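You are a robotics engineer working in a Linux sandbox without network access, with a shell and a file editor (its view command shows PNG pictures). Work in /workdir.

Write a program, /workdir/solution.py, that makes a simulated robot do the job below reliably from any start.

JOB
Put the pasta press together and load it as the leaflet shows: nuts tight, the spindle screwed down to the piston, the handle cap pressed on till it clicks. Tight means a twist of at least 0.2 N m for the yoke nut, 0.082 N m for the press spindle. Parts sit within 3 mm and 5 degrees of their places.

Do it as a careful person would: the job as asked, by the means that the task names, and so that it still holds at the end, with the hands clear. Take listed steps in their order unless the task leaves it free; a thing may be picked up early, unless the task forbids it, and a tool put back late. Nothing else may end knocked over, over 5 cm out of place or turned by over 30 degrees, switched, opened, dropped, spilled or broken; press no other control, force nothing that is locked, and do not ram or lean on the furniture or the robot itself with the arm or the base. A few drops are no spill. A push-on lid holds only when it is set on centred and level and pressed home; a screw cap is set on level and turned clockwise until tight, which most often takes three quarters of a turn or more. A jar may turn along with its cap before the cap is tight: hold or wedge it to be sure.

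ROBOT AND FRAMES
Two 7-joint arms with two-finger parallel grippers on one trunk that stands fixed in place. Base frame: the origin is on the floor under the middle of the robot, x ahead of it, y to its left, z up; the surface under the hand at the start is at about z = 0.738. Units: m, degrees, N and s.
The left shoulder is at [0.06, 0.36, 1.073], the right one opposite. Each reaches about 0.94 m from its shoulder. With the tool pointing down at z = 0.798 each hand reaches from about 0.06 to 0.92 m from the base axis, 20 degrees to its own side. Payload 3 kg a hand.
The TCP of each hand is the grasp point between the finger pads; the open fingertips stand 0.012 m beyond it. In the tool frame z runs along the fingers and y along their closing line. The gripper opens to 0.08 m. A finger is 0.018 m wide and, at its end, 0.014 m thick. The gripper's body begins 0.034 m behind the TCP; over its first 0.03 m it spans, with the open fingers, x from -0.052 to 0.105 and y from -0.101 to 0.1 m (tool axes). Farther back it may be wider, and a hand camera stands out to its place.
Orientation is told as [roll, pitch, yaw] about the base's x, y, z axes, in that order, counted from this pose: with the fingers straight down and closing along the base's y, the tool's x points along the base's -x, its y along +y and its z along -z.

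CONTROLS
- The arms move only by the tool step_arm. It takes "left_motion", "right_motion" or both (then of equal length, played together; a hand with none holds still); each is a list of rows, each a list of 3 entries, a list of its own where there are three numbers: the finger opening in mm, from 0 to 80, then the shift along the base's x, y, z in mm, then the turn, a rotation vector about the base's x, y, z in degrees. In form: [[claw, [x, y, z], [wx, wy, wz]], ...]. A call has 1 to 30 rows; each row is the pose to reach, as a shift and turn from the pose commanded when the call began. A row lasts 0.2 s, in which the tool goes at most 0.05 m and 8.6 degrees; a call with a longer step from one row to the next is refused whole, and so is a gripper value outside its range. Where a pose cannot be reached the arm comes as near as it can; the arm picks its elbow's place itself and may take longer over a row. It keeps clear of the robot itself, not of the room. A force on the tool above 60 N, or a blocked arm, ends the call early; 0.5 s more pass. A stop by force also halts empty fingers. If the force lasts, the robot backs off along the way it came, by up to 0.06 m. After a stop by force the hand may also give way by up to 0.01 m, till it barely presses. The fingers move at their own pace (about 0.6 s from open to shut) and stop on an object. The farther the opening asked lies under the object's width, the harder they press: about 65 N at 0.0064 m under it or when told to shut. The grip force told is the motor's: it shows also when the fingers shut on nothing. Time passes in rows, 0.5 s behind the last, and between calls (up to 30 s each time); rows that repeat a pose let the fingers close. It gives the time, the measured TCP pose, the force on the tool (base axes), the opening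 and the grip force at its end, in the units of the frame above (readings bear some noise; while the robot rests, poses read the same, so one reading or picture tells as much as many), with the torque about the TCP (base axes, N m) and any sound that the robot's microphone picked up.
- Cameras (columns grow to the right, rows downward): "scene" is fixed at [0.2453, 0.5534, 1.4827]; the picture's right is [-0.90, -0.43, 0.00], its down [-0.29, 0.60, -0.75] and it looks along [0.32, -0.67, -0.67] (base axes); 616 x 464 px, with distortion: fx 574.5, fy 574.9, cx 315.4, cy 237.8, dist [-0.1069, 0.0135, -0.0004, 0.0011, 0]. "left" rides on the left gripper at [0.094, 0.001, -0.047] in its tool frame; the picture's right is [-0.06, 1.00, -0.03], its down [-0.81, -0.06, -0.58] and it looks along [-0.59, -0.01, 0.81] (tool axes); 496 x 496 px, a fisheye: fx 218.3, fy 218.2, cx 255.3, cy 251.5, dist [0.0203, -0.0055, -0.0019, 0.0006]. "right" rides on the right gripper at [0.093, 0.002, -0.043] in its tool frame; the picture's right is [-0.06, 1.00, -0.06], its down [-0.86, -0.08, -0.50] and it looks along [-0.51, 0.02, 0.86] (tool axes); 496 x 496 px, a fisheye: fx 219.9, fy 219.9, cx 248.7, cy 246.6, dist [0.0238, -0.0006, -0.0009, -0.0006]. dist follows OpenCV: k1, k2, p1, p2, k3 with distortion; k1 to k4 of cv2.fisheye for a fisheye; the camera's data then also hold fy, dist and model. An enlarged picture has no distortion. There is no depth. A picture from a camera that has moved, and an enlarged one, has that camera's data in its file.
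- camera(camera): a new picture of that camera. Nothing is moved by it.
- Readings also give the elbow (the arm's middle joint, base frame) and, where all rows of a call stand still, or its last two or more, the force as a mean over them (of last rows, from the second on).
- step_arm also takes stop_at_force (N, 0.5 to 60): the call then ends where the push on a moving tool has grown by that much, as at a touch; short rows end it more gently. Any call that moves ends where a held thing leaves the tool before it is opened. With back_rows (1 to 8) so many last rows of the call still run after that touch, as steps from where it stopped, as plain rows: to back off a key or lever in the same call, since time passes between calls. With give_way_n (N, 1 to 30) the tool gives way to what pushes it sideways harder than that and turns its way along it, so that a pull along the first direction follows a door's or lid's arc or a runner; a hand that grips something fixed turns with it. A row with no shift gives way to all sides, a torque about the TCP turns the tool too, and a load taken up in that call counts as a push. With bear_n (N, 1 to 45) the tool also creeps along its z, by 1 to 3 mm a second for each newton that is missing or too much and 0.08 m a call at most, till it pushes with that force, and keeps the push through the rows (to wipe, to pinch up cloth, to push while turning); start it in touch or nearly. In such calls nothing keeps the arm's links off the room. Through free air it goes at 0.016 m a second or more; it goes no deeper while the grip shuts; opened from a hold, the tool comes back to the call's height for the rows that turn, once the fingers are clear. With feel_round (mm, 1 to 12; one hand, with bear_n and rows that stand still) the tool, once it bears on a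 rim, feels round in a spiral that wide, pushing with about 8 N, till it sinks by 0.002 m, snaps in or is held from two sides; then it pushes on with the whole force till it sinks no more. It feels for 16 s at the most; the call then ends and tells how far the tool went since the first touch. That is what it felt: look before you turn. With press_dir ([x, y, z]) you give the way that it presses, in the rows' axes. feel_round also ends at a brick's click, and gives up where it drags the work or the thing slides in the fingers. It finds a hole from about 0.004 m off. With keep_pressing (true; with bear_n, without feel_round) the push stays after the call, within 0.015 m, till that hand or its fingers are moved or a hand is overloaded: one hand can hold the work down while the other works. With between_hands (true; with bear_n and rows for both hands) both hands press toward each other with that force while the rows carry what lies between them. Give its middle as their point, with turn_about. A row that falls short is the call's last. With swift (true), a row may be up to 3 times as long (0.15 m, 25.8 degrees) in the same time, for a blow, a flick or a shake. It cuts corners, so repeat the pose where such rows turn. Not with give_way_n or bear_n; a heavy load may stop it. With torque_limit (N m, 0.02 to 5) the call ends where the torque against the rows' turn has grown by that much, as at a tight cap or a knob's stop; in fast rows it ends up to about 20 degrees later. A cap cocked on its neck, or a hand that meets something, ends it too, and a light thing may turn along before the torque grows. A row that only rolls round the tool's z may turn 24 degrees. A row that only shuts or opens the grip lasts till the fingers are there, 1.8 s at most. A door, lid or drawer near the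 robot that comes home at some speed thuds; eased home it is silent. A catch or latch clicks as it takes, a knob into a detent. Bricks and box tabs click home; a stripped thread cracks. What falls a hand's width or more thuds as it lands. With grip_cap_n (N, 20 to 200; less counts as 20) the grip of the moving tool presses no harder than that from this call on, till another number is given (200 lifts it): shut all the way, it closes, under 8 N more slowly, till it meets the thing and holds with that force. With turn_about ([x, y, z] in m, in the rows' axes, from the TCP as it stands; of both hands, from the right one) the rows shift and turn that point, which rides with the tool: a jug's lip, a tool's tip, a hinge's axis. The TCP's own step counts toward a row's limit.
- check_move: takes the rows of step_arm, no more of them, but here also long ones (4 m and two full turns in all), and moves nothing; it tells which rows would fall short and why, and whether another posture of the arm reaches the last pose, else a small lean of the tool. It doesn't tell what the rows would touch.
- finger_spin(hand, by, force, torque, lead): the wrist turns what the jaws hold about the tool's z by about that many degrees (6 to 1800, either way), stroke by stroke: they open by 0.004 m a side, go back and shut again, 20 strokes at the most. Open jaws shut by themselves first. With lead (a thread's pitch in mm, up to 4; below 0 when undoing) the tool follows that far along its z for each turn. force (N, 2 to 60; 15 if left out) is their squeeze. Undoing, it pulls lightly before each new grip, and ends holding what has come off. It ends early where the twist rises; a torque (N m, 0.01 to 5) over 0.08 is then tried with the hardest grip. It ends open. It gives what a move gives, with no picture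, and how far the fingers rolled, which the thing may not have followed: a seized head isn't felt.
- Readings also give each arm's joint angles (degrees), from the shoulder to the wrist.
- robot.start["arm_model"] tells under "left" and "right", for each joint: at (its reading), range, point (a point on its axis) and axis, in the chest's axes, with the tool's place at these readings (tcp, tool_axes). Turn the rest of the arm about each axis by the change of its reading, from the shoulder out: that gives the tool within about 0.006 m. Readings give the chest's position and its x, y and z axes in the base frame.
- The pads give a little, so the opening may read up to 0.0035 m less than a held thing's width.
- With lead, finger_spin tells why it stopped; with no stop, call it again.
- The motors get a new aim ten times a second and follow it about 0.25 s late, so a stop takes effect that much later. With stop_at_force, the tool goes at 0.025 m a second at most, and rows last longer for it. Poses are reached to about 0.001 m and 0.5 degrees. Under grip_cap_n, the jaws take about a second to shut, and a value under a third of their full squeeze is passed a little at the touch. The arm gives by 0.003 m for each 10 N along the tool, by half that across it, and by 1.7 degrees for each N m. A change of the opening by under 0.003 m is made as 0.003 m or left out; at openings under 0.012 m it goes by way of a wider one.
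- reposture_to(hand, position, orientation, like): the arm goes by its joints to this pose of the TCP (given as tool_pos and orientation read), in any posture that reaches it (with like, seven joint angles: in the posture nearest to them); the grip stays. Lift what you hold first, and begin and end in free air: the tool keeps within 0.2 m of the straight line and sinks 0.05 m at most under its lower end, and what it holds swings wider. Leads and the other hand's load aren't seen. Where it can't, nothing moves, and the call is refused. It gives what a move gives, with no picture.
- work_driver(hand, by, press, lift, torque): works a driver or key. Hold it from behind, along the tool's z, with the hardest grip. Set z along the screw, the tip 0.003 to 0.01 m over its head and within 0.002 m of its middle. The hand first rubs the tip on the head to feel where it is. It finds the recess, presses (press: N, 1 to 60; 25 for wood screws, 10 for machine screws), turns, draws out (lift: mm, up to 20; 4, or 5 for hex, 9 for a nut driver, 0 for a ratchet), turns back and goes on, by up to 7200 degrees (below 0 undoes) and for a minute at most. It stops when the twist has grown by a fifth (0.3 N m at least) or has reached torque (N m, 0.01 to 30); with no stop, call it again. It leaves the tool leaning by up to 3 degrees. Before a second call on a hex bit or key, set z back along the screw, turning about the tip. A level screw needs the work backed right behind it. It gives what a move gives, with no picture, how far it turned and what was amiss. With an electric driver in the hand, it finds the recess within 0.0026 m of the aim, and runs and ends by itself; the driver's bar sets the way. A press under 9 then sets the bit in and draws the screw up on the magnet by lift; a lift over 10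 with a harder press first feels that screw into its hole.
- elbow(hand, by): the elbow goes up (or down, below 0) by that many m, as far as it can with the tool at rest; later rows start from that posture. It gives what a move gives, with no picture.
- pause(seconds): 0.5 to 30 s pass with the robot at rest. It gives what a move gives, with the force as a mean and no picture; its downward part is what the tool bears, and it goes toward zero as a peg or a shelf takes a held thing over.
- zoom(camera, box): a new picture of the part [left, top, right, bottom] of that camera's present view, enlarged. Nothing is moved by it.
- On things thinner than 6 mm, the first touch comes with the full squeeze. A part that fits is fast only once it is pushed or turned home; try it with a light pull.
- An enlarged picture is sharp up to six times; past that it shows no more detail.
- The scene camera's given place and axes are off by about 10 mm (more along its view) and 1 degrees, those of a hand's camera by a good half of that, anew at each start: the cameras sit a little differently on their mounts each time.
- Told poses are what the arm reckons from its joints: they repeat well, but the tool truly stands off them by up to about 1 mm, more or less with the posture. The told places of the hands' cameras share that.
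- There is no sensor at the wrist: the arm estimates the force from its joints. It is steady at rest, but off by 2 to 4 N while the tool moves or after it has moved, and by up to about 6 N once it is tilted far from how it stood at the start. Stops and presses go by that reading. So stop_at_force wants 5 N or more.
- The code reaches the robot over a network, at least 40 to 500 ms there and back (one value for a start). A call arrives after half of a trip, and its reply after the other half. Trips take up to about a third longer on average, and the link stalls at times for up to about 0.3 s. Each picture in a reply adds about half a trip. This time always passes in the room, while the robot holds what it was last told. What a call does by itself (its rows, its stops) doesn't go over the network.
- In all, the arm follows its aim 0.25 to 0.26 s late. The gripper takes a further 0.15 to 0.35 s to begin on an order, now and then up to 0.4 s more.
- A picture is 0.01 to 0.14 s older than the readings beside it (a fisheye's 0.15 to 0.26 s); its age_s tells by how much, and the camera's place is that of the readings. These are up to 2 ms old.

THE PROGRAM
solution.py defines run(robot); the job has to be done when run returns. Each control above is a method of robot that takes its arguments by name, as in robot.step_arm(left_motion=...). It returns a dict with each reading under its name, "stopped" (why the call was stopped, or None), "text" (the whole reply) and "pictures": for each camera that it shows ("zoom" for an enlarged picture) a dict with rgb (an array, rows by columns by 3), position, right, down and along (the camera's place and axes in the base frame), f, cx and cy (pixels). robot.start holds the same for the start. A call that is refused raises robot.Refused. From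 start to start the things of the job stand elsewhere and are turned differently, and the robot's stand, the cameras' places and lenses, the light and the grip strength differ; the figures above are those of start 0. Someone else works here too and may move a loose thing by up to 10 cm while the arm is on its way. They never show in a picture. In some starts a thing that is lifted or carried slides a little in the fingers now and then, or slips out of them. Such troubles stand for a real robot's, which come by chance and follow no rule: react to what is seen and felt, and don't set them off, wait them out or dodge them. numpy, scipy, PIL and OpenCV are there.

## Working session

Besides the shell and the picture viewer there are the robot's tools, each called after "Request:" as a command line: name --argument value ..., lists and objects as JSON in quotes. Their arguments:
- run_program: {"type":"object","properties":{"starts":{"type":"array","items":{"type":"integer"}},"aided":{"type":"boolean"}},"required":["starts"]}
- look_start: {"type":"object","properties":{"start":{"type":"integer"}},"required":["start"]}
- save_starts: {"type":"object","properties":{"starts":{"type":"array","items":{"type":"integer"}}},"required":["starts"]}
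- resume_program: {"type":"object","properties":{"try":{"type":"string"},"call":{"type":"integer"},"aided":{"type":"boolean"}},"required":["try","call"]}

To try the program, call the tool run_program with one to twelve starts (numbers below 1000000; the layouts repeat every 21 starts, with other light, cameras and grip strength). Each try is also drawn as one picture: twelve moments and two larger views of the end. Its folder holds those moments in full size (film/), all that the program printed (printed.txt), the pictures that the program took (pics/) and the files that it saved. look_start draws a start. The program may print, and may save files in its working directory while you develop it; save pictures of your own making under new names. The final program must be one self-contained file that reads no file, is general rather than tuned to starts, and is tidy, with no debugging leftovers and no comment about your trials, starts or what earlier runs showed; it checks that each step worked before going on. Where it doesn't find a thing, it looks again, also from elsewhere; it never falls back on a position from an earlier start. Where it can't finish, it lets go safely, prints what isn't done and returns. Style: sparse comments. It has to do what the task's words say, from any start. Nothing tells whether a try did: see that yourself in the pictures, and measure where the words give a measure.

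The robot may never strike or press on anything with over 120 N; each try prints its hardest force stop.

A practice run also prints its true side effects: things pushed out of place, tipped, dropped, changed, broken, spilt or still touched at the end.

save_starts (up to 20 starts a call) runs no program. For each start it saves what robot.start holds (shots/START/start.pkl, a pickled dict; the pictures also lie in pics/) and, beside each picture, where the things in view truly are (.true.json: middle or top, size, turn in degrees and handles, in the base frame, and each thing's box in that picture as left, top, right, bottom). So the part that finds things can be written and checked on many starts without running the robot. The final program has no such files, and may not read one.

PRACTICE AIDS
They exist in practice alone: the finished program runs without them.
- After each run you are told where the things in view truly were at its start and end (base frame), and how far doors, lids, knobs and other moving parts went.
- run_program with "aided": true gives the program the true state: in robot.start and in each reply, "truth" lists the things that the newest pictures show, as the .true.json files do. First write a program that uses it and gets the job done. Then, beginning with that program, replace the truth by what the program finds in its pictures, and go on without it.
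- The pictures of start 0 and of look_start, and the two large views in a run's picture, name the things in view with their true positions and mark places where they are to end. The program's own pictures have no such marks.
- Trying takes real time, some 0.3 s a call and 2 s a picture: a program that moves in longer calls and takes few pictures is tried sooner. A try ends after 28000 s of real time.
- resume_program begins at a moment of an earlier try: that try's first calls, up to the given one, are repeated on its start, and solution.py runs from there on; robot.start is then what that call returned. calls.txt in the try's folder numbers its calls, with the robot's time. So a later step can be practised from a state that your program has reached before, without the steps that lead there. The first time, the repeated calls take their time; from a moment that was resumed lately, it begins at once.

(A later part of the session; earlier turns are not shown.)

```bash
                log('TROUBLE', _tb.format_exc().strip().split('\n')[-1])  # dev
                checkpoint(self, f'trouble{self.arm.robot.n}')  # dev
                if not attempts_left:
                    raise

    def carry_out(self):
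        if not self.bench:  # dev
          self.survey()
          checkpoint(self, 'survey')  # dev
        self.persist(self.prepare)
        for step in STEPS[len(self.mounted):]:
            checkpoint(self, f'{len(self.mounted)}')  # dev
            self.persist(self.mount, step)

    def withdraw(self):
        if self.load:
            self.put_aside(self.load)
        for arm in sorted(self.arms, key=lambda arm: arm is not self.arm):
            self.park(arm)


def run(robot):
    robot = Spy(robot)  # dev
    job = Job(robot)
    job = resumed(job, robot)  # dev
    try:
        job.carry_out()
        print('The pasta press is put together and loaded.')
    except (Trouble, robot.Refused) as trouble:
        print(f'Not done: {", ".join(step.kind for step in STEPS[len(job.mounted):])}; {trouble}.')
    try:
        final_look(job)  # dev
        job.withdraw()
    except (Trouble, robot.Refused) as trouble:
        print(f'The hands are not clear; {trouble}.')
EOF
python - <<'EOF'
s=open('src/a_base.py').read()
s=s.replace("    return (*apply(x), float(np.median(np.abs(misfit(x, matches)))) * MM)","    return apply(x)")
open('src/a_base.py','w').write(s)
s=open('src/d_find.py').read()
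s=s.replace('''def find_board(''','''def around(stand):
    return Grid(stand.pos - [0.38, 0.52, 0], stand.pos + [0.3, 0.52, 0], 1.5 * MM)


def find_board(''')
open('src/d_find.py','w').write(s)
s=open('tmp/dev.py').read()
s=s.replace("import pickle as _pk,","import traceback as _tb, pickle as _pk,")
s=s.replace("    _pk.dump(_freeze(job), open(f'cp_{name}.pkl', 'wb'))","    import zlib\n    _pk.dump(zlib.compress(_freeze(job), 1), open(f'cp_{name}.pkl', 'wb'))")
s=s.replace("job = U(io.BytesIO(_pk.load(open(path, 'rb')))).load()","import zlib\n    job = U(io.BytesIO(zlib.decompress(_pk.load(open(path, 'rb'))))).load()\n    job.bench.clutter = job.bench.clutter.astype(np.float32) * 0.0005")
s=s.replace("    b = io.BytesIO(); P(b, 1).dump(job); return b.getvalue()","    keep = job.bench.clutter; job.bench.clutter = np.clip(np.rint(keep / 0.0005), 0, 255).astype(np.uint8)\n    b = io.BytesIO(); P(b, 1).dump(job); job.bench.clutter = keep; return b.getvalue()")
s+='''
def resumed(job, robot):
    return thaw(RESUME, robot.r) if RESUME else job
def final_look(job):
    if job.bench and not job.load:
        st = job.bench.stand; a = job.arm; a.claw = 0.08
        job.look_down(st.pos + [-0.2, 0, 0.33], attitude(0, (0, -25, 0)))
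        cv2.imwrite('final.png', a.zoom(st.world([0, 0, 195]), 0.16).rgb[..., ::-1])
'''
open('tmp/dev.py','w').write(s)
EOF
cat > tmp/build <<'EOF'
#!/bin/bash
# build            -> dev build;  build RUN CP -> dev build resuming from a checkpoint;  build final
cd /workdir
if [ "$1" = final ]; then
  cat src/*.py | grep -v '# dev$' | sed 's/^          self.survey()/        self.survey()/' > solution.py
else
  R=None; [ -n "$1" ] && R="'/workdir/runs/$1/cp_$2.pkl'" && grep "CHECKPOINT $2 " runs/$1/log.txt
  (cat src/*.py tmp/dev.py; echo "RESUME = $R"; [ -n "$3" ] && cat $3) > solution.py
fi
python -m py_compile solution.py && (python -m pyflakes solution.py 2>/dev/null; true)
EOF
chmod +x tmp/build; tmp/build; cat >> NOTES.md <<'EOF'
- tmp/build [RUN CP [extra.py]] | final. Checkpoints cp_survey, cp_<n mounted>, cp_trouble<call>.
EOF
cd tmp; cat > t9.py <<'EOF'
"""dry run of the staging + routes, no robot"""
from t7 import *
import t5
G=load(); globals().update(G); t5.__dict__.update(G)
def job(s):
    cv2.setNumThreads(1); out=[]; S=[]; G['log']=lambda *a:None; t0=time.time()
    B,arms=scene(s); im0=B.without(); im0.parts=[p.moved(p.pos) for p in B.parts]
    class J(Job):
        def __init__(self): self.arms,self.bench,self.mounted,self.load=arms,B,[],None
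        def pick_up(self,part,way): self.load,self.hold=part,way.hold; out.append(f'{part.kind}:{d(way)}')
        def set_down(self,there,axes): self.load.pos,self.load.axes=there.pos,axes; self.load=None; out[-1]+='>T'
        def push(self,part,push):
            k=plan_stroke(self.bench.without(part,self.load),self.hold,part,push); S.append(k); u=pushed(part,push); part.pos,part.axes=u.pos,u.axes; out[-1]+=f'~{part.kind[0]}{k.cost:.0f}'
    j=J()
    try:
        j.prepare(); out.append('|')
        for step in STEPS:
            P=j.loose(step.kind); w=j.fetch(P,j.ways(P[0]),lambda p:mounting(B.without(p),step)); p=j.load; j.load=None
            if w.cost<22: out.pop()
            q=seated(B.stand,step,step.home); p.pos,p.axes=q.pos,q.axes; j.mounted.append(p)
    except Trouble as e: out.append(f'FAIL {e}')
    return f'{s} '+' '.join(out)+f' ({time.time()-t0:.0f}s)',drawmap(im0,s,S) if S else None
if __name__=='__main__':
    ims=[]
    for r,im in Pool(2).imap(job,[int(a) for a in sys.argv[1:]] or range(21)):
        print(r,flush=True)
        if im is not None: ims.append(im)
    save('a',tile(ims,3))
EOF
export OMP_NUM_THREADS=1 OPENBLAS_NUM_THREADS=1; timeout 570 python t9.py
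```

```text
0 pillar:3r~c8~c11~c8~c9>T | (8s)
1 | barrel:36l-40 (3s)
2 pillar:11l-18~y4>T spindle:12r>T | die:38r20>T yoke:25l-10@-45 FAIL the handle cannot be gripped where it is (98s)
3 pillar:3r~h6>T pillar:9l-18~d11~d7>T | dough:39l40 nut:27r15>T (18s)
4 | nut:17r-10>T (2s)
5 pillar:18r>T spindle:8r>T pillar:12l-18~n7>T nut:30r30>T | yoke:27l25@45 nut:16r5>T (20s)
6 pillar:3l~c9>T cap:32l30>T | nut:33l25>T (9s)
7 pillar:3r~h12~h7~h7~h10~h14~h20>T | die:23r nut:22l-20>T handle:31l-20@68 (46s)
8 | yoke:29l-20 FAIL the handle cannot be gripped where it is (65s)
9 | die:30l dough:27r-20 (4s)
10 pillar:2r~n11>T dough:12l>T yoke:17l>T pillar:9r-18~h9~h8~h7>T | nut:23l-20>T handle:23l-20@-68 (21s)
11 pillar:4l~d6~d6~d6~d6>T | die:25l nut:25r-25>T (8s)
12 dough:13l>T cap:28r30>T | pillar:24l-30 pillar:27l30 spindle:19r-25>T (5s)
13 pillar:8r>T pillar:9l18~n7~n9~n10~n9>T | die:36l40 dough:24l-20 nut:25r-20>T spindle:9r>T (14s)
14 pillar:10r-18~n22~n7~n5~n6>T | nut:30r-20>T (9s)
15 pillar:10l-18~n7~n7>T | nut:28r35>T nut:31r-25>T spindle:8r>T cap:27l40 (8s)
16 pillar:3r~n7~n5>T | nut:17l-15>T nut:29r20>T (7s)
17 | barrel:39r40 nut:16r-5>T (3s)
18 handle:17l>T pillar:13r-10>T pillar:9l-18~d14~d14~d23~d10>T | pillar:23l-20 spindle:17r-15>T (32s)
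19 pillar:3r~n7~n6~n5>T nut:24r-15>T | (10s)
20 pillar:3r~d9>T dough:29l-35>T pillar:9l-18~h7~h7>T | barrel:29r-5 handle:22r-20@-45 (36s)
```

```bash
cd /workdir && wc -l src/*.py && cat tmp/build && cat src/a_base.py src/b_arm.py
```

```text
  209 src/a_base.py
  192 src/b_arm.py
  252 src/c_shapes.py
  189 src/d_find.py
  150 src/e_body.py
  269 src/f_plan.py
  271 src/g_work.py
  331 src/h_job.py
 1863 total
#!/bin/bash
# build            -> dev build;  build RUN CP -> dev build resuming from a checkpoint;  build final
cd /workdir
if [ "$1" = final ]; then
  cat src/*.py | grep -v '# dev$' | sed 's/^          self.survey()/        self.survey()/' > solution.py
else
  R=None; [ -n "$1" ] && R="'/workdir/runs/$1/cp_$2.pkl'" && grep "CHECKPOINT $2 " runs/$1/log.txt
  (cat src/*.py tmp/dev.py; echo "RESUME = $R"; [ -n "$3" ] && cat $3) > solution.py
fi
python -m py_compile solution.py && (python -m pyflakes solution.py 2>/dev/null; true)
"""Assembles and loads the pasta press, guided by the two hand cameras and by touch."""
import copy
import functools
import heapq
import itertools
from collections import namedtuple

import cv2
import numpy as np
from scipy import ndimage
from scipy.optimize import least_squares
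from scipy.spatial.transform import Rotation

MM = 0.001
UP = np.array([0.0, 0.0, 1.0])
FINGERS_DOWN = np.diag([-1.0, 1.0, -1.0])


class Trouble(Exception):
    """A step did not work out."""


def first(items):
    return items[0]


def unit(v):
    return v / np.maximum(np.linalg.norm(v, axis=-1, keepdims=True), 1e-12)


def turn(rotvec):
    return Rotation.from_rotvec(np.asarray(rotvec, float), degrees=True).as_matrix()


def turn_of(matrix):
    return Rotation.from_matrix(matrix).as_rotvec(degrees=True)


def yawed(angle):
    return turn([0, 0, angle])


def heading(v):
    return float(np.degrees(np.arctan2(v[1], v[0])))


def wrap(angle, period=360.0):
    return (angle + period / 2) % period - period / 2


def at_height(p, z):
    return np.array([p[0], p[1], z])


def apart(p, q):
    return float(np.hypot(p[0] - q[0], p[1] - q[1]))


# ---------------------------------------------------------------- pictures

class View:
    """A picture of a hand camera; mount corrects the told camera pose (shift, turn)."""

    def __init__(self, picture, mount):
        self.rgb = np.ascontiguousarray(picture['rgb'])
        self.told_pos = np.array(picture['position'], float)
        u, _, vt = np.linalg.svd(np.column_stack([picture[k] for k in ('right', 'down', 'along')]))
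        self.told_axes = u @ vt
        self.focal = np.array([picture['f'], picture.get('fy') or picture['f']], float)
        self.centre = np.array([picture['cx'], picture['cy']], float) - 0.5
        self.fisheye = picture.get('model') == 'fisheye'
        if self.fisheye:
            self.lens = np.r_[np.asarray(picture['dist'], float)[::-1], 1.0]
        self.slopes = {}
        self.remount(mount)

    def remount(self, mount):
        self.pos = self.told_pos + self.told_axes @ mount[:3]
        self.axes = self.told_axes @ turn(mount[3:])

    def project(self, points):
        p = (points - self.pos) @ self.axes
        if self.fisheye:
            r = np.maximum(np.hypot(p[..., 0], p[..., 1]), 1e-9)
            angle = np.minimum(np.arctan2(r, p[..., 2]), 1.5)
            gain = angle * np.polyval(self.lens, angle ** 2) / r
        else:
            gain = 1 / np.maximum(p[..., 2], 1e-4)
        return p[..., :2] * gain[..., None] * self.focal + self.centre

    def sees(self, points, past_fingers=True):
        """Whether points lie in the picture and clear of the hand's own outline."""
        px = self.project(points)
        size = np.array(self.rgb.shape[1::-1])
        inside = np.all((px > 2) & (px < size - 3), axis=-1)
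        if self.fisheye:
            inside &= np.linalg.norm(px - self.centre, axis=-1) < 0.485 * size[0]
        p = (points - self.pos) @ self.axes
        inside &= p[..., 1] < 0.9 * p[..., 2]
        if past_fingers:
            inside &= (p[..., 1] < 0.25 * p[..., 2]) | (np.abs(p[..., 0]) < 0.28 * p[..., 2])
        return inside

    def sample(self, image, px):
        px = np.asarray(px, np.float32)
        return cv2.remap(image, px[..., 0], px[..., 1], cv2.INTER_LINEAR, borderMode=cv2.BORDER_REPLICATE)

    def gradient(self, sigma):
        """Colour contrast across columns and across rows, as steps of log brightness."""
        if sigma not in self.slopes:
            image = blur(np.log(self.rgb.astype(np.float32) + 20), sigma)
            gain = 2.5 * np.hypot(sigma, 0.9) / 8
            self.slopes = {sigma: [cv2.Sobel(image, cv2.CV_32F, dx, 1 - dx, scale=gain) for dx in (1, 0)]}
        return self.slopes[sigma]


class Grid:
    """Level raster; rows run along x, columns along y."""

    def __init__(self, low, high, step):
        self.low, self.step = np.array(low[:2], float), step
        self.shape = tuple(np.ceil((np.array(high[:2]) - self.low) / step).astype(int))

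    def points(self, z):
        return self.place(np.moveaxis(np.indices(self.shape), 0, -1), z)

    def place(self, cells, z):
        xy = self.low + np.asarray(cells) * self.step
        return np.concatenate([xy, np.broadcast_to(z, xy.shape[:-1])[..., None]], axis=-1)

    def cell(self, points):
        cells = np.rint((np.asarray(points)[..., :2] - self.low) / self.step).astype(int)
        cells = np.clip(cells, 0, np.array(self.shape) - 1)
        return cells[..., 0], cells[..., 1]


def blur(image, sigma):
    return cv2.GaussianBlur(image, (0, 0), sigma)


def peak_offset(before, peak, after):
    return np.clip(0.5 * (before - after) / np.minimum(before - 2 * peak + after, -1e-9), -1, 1)


# ---------------------------------------------------------------- camera calibration

def table_matches(views, height, step, reach):
    """Pairs of table points that two views show with the same grain."""
    middle = np.mean([v.pos for v in views], axis=0)
    grid = Grid(middle - [0.27, 0.36, 0], middle + [0.33, 0.36, 0], step)
    points = grid.points(height)
    half, span = 11, int(np.ceil(reach / step))
    wide = half + span
    maps = []
    for view in views:
        grey = np.log(view.sample(view.rgb, view.project(points)).mean(axis=2, dtype=np.float32) + 10)
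        grain = blur(grey, 0.9) - blur(grey, 4)
        plain = view.sees(points) & (unit(view.pos - points)[..., 2] > 0.6)
        if reach < 20 * MM:
            plain &= np.abs(grain) < 0.2
        maps.append((np.clip(grain, -0.06, 0.06), ndimage.minimum_filter(plain, 2 * half + 1)))
    matches = []
    for a, b in itertools.combinations(range(len(views)), 2):
        both = maps[a][1] & maps[b][1]
        cells = []
        for i, j in itertools.product(*(range(wide, n - wide, 2 * half) for n in grid.shape)):
            if not both[i, j]:
                continue
            score = cv2.matchTemplate(maps[b][0][i - wide:i + wide + 1, j - wide:j + wide + 1],
                                      maps[a][0][i - half:i + half + 1, j - half:j + half + 1],
                                      cv2.TM_CCOEFF_NORMED)
            _, best, _, (v, u) = cv2.minMaxLoc(score)
            if best > 0.7 and 0 < u < 2 * span and 0 < v < 2 * span:
                cells.append([i, j, i + u - span + peak_offset(*score[u - 1:u + 2, v]),
                              j + v - span + peak_offset(*score[u, v - 1:v + 2])])
        if cells:
            cells = np.array(cells)
            rays = [(grid.place(c, height) - views[k].pos) @ views[k].axes
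                    for k, c in ((a, cells[:, :2]), (b, cells[:, 2:]))]
            matches.append((a, b, *rays))
    return matches


def calibrate(views, height):
    """The camera's mount and the table's height at which all views agree on the table's grain."""
    def on_table(view, rays, z):
        d = rays @ view.axes.T
        return view.pos[:2] + d[:, :2] * ((z - view.pos[2]) / d[:, 2:])

    def apply(x):
        mount = np.r_[x[:3] * MM, x[3:6] / 10]
        for view in views:
            view.remount(mount)
        return mount, height + x[6] * MM

    def misfit(x, matches):
        _, z = apply(x)
        gaps = [on_table(views[a], p, z) - on_table(views[b], q, z) for a, b, p, q in matches]
        nearer = np.mean([v.told_pos[2] - height for v in views]) / np.mean([v.pos[2] - z for v in views])
        return np.r_[np.concatenate(gaps).ravel() * nearer / MM, x / 30]

    x = np.zeros(7)
    for step, reach, scale in ((3, 48, 2.0), (2, 10, 0.7), (1.3, 4, 0.4)):
        matches = table_matches(views, apply(x)[1], step * MM, reach * MM)
        if sum(len(m[2]) for m in matches) < 40:
            raise Trouble('the hand camera sees too little of the table')
        for soft in (4 * scale, scale):
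            x = least_squares(misfit, x, loss='cauchy', f_scale=soft, args=(matches,), xtol=1e-4).x
    return apply(x)


# ---------------------------------------------------------------- arms

def attitude(yaw, lean=(0, 0, 0)):
    """Tool axes: fingers down, turned by yaw, then leant by a level rotation vector."""
    return turn(lean) @ yawed(yaw) @ FINGERS_DOWN


def lean_of(axes):
    axis = np.cross(-UP, axes[:, 2])
    return unit(axis) * np.degrees(np.arctan2(np.linalg.norm(axis), -axes[2, 2]))


def yaw_of(axes):
    return heading(-(turn(-lean_of(axes)) @ axes)[:, 0])


class Arm:
    """One arm with its gripper and camera; pos and axes follow the commanded pose."""

    def __init__(self, robot, readings, side):
        self.robot, self.readings, self.side = robot, readings, side
        self.sign = 1 if side == 'left' else -1
        self.model = {k: np.array(v, float) for k, v in robot.start['arm_model'][side].items()}
        self.shoulder = self.model['point'][0] + readings['chest position']
        self.pos, self.axes = self.measured()
        self.settled, self.resting = 1, True
        self.claw, self.heard = 80 * MM, ''
        self.mount = np.zeros(6)
        self.lens = View(robot.start['pictures'][side], self.mount)
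        self.bracket = (self.lens.told_pos - self.pos) @ self.axes, self.axes.T @ self.lens.told_axes

    def read(self, name):
        return np.array(self.readings[f'{self.side}_{name}'], float)

    def measured(self):
        spin = Rotation.from_euler('xyz', self.read('orientation'), degrees=True).as_matrix()
        return self.read('tool_pos'), spin @ FINGERS_DOWN

    def call(self, control, **arguments):
        reply = getattr(self.robot, control)(**arguments)
        self.readings.update({k: v for k, v in reply.items() if k != 'pictures'})
        self.heard += str(reply.get('heard') or '')
        return reply

    def trust_readings(self, share=1.0):
        pos, axes = self.measured()
        pos = pos - self.give()
        self.pos = self.pos + share * (pos - self.pos)
        self.axes = turn(share * turn_of(axes @ self.axes.T)) @ self.axes
        if share == 1.0:
            self.settled = 1

    def give(self):
        force = self.read('contact_force')
        if np.linalg.norm(force) < 4:
            return np.zeros(3)
        return 0.15 * MM * (force + self.axes[:, 2] * (force @ self.axes[:, 2]))

    def play(self, poses, free=True, **options):
        """Runs (position, axes) rows; free tells that the hand ends up touching nothing."""
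        rows = [[self.claw / MM, ((p - self.pos) / MM).tolist(), turn_of(a @ self.axes.T).tolist()] for p, a in poses]
        reply = self.call('step_arm', **{f'{self.side}_motion': rows}, **options)
        self.pos, self.axes = poses[-1]
        self.resting = False
        astray = np.linalg.norm(self.measured()[0] - self.give() - self.pos) > 3 * MM
        if reply['stopped'] or astray or {'bear_n', 'give_way_n'} & set(options):
            self.trust_readings()
        elif free:
            self.settled = min(self.settled + 1, 6)
            self.trust_readings(1 / self.settled)
        return reply

    def wrist_angle(self, pos, axes):
        """About what the last joint reads in this pose with the elbow up."""
        return wrap(self.sign * (yaw_of(axes) - heading(pos - self.shoulder)) + 45) - 45

    def path(self, start, goal, stride=45 * MM):
        """Rows from one pose to another, turning the way round that the wrist allows."""
        yaws = [heading(p - self.shoulder) + self.sign * self.wrist_angle(p, a) for p, a in (start, goal)]
        leans = [lean_of(a) for _, a in (start, goal)]
        angle = np.hypot(yaws[1] - yaws[0], 1.3 * np.linalg.norm(leans[1] - leans[0]))
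        count = max(1, int(np.ceil(max(np.linalg.norm(goal[0] - start[0]) / stride, angle / 7.8))))
        pace = np.r_[0.3, 0.7, np.ones(count - 2), 0.7, 0.3] if count > 1 and stride > 5 * MM else np.ones(count)
        return [(start[0] + (goal[0] - start[0]) * t,
                 attitude(yaws[0] + (yaws[1] - yaws[0]) * t, leans[0] + (leans[1] - leans[0]) * t))
                for t in np.cumsum(pace) / count]

    def move(self, pos, axes=None, stride=45 * MM, rest=0, **options):
        rows = self.path((self.pos, self.axes), (np.array(pos, float), self.axes if axes is None else axes), stride)
        return self.follow(rows + rows[-1:] * rest, **options)

    def follow(self, rows, **options):
        for first in range(0, len(rows), 22):
            reply = self.play(rows[first:first + 22], **options)
            if reply['stopped']:
                break
        return reply

    def set_claw(self, opening, rows=1, **options):
        self.claw = float(np.clip(opening, 0, 80 * MM))
        self.play([(self.pos, self.axes)] * rows, free=False, **options)
        return float(self.read('opening'))

    def squeeze(self):
        """The grip force as a mean of several readings."""
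        forces = [self.read('grip_force')]
        for _ in range(3):
            self.call('pause', seconds=0.5)
            forces.append(self.read('grip_force'))
        return float(np.mean(forces))

    def pinch_softly(self, width):
        """Feels for an opening that holds a soft thing; much under its width the jaws would crush it."""
        aim = width - 1.5 * MM
        for attempt in range(24):
            self.set_claw(aim + 4.5 * MM, rows=2)
            opening = self.set_claw(aim, rows=4)
            force = self.squeeze()
            if force > 3.1 - 0.1 * max(0, attempt - 10):
                break
            if opening > aim - 0.2 * MM:
                aim -= np.clip(0.7 * (2.0 - force), -0.5, 0.9) * MM
        self.claw = min(aim, opening + 1.0 * MM)
        return opening

    def nudge(self, step):
        return self.move(self.pos + step, stride=2 * MM, rest=2, free=False)

    def press(self, depth, limit, till_click=False):
        """Presses down by depth, or as far as the limit of force allows, and takes the force off again."""
        start, asked = self.measured()[0], np.zeros(3)
        for _ in range(30):
            short, force = depth - (start - self.measured()[0])[2], self.read('contact_force')
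            if short < 0.4 * MM or force[2] > limit or (till_click and self.clicked()):
                break
            step = at_height(0.15 * MM * force * (np.abs(force) > 2), -min(short, (5 if force[2] < limit - 12 else 2) * MM))
            asked += step
            if self.nudge(step)['stopped']:
                break
        slack = self.measured()[0] - start - asked
        if self.read('contact_force')[2] > 3:
            self.move(self.pos + slack, stride=4 * MM, rest=3, free=False)
        self.trust_readings()

    def clicked(self):
        return 'snap' in self.heard or 'click' in self.heard

    def spin(self, angle, lead, torque):
        """Turns what lies between the fingers, and tells whether the twist rose to the torque."""
        reply = self.call('finger_spin', hand=self.side, by=angle, force=25, lead=lead, torque=torque)
        self.claw, self.resting = float(self.read('opening')), False
        self.trust_readings()
        return 'torque asked' in str(reply['stopped'])

    def camera_at(self, pos, axes):
        self.lens.told_pos, self.lens.told_axes = pos + axes @ self.bracket[0], axes @ self.bracket[1]
        self.lens.remount(self.mount)
        return self.lens

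    def come_to_rest(self):
        for _ in range(4):
            if self.resting:
                break
            pos, axes = self.measured()
            self.call('pause', seconds=0.5)
            self.resting = (np.linalg.norm(self.measured()[0] - pos) < 0.2 * MM
                            and np.linalg.norm(turn_of(self.measured()[1] @ axes.T)) < 0.12)

    def enlarge(self, low, high):
        self.come_to_rest()
        box = np.r_[np.maximum(low, 0), np.minimum(high, self.lens.rgb.shape[1::-1])]
        reply = self.call('zoom', camera=self.side, box=[int(round(v)) for v in box])
        return View(reply['pictures']['zoom'], self.mount)

    def overview(self):
        """A wide picture of what lies under and ahead of the hand."""
        lens = self.camera_at(*self.measured())
        middle = lens.project(lens.pos + lens.axes[:, 2] - UP)
        middle[1] = max(middle[1], lens.centre[1] - 0.3 * lens.focal[1])
        return self.enlarge(middle - 0.6 * lens.focal, middle + 0.6 * lens.focal)

    def zoom(self, centre, radius):
        """An enlarged picture of a ball round a point."""
        lens = self.camera_at(*self.measured())
        sight = unit(centre - lens.pos)
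        across = unit(np.cross(lens.axes[:, 1], sight))
        px = lens.project(centre + radius * np.array([across, -across, np.cross(sight, across), np.cross(across, sight)]))
        middle = np.clip((px.min(axis=0) + px.max(axis=0)) / 2, 30, np.array(lens.rgb.shape[1::-1]) - 30)
        half = np.clip(np.ptp(px, axis=0) / 2, 28, 130)
        return self.enlarge(middle - half, middle + half)
```

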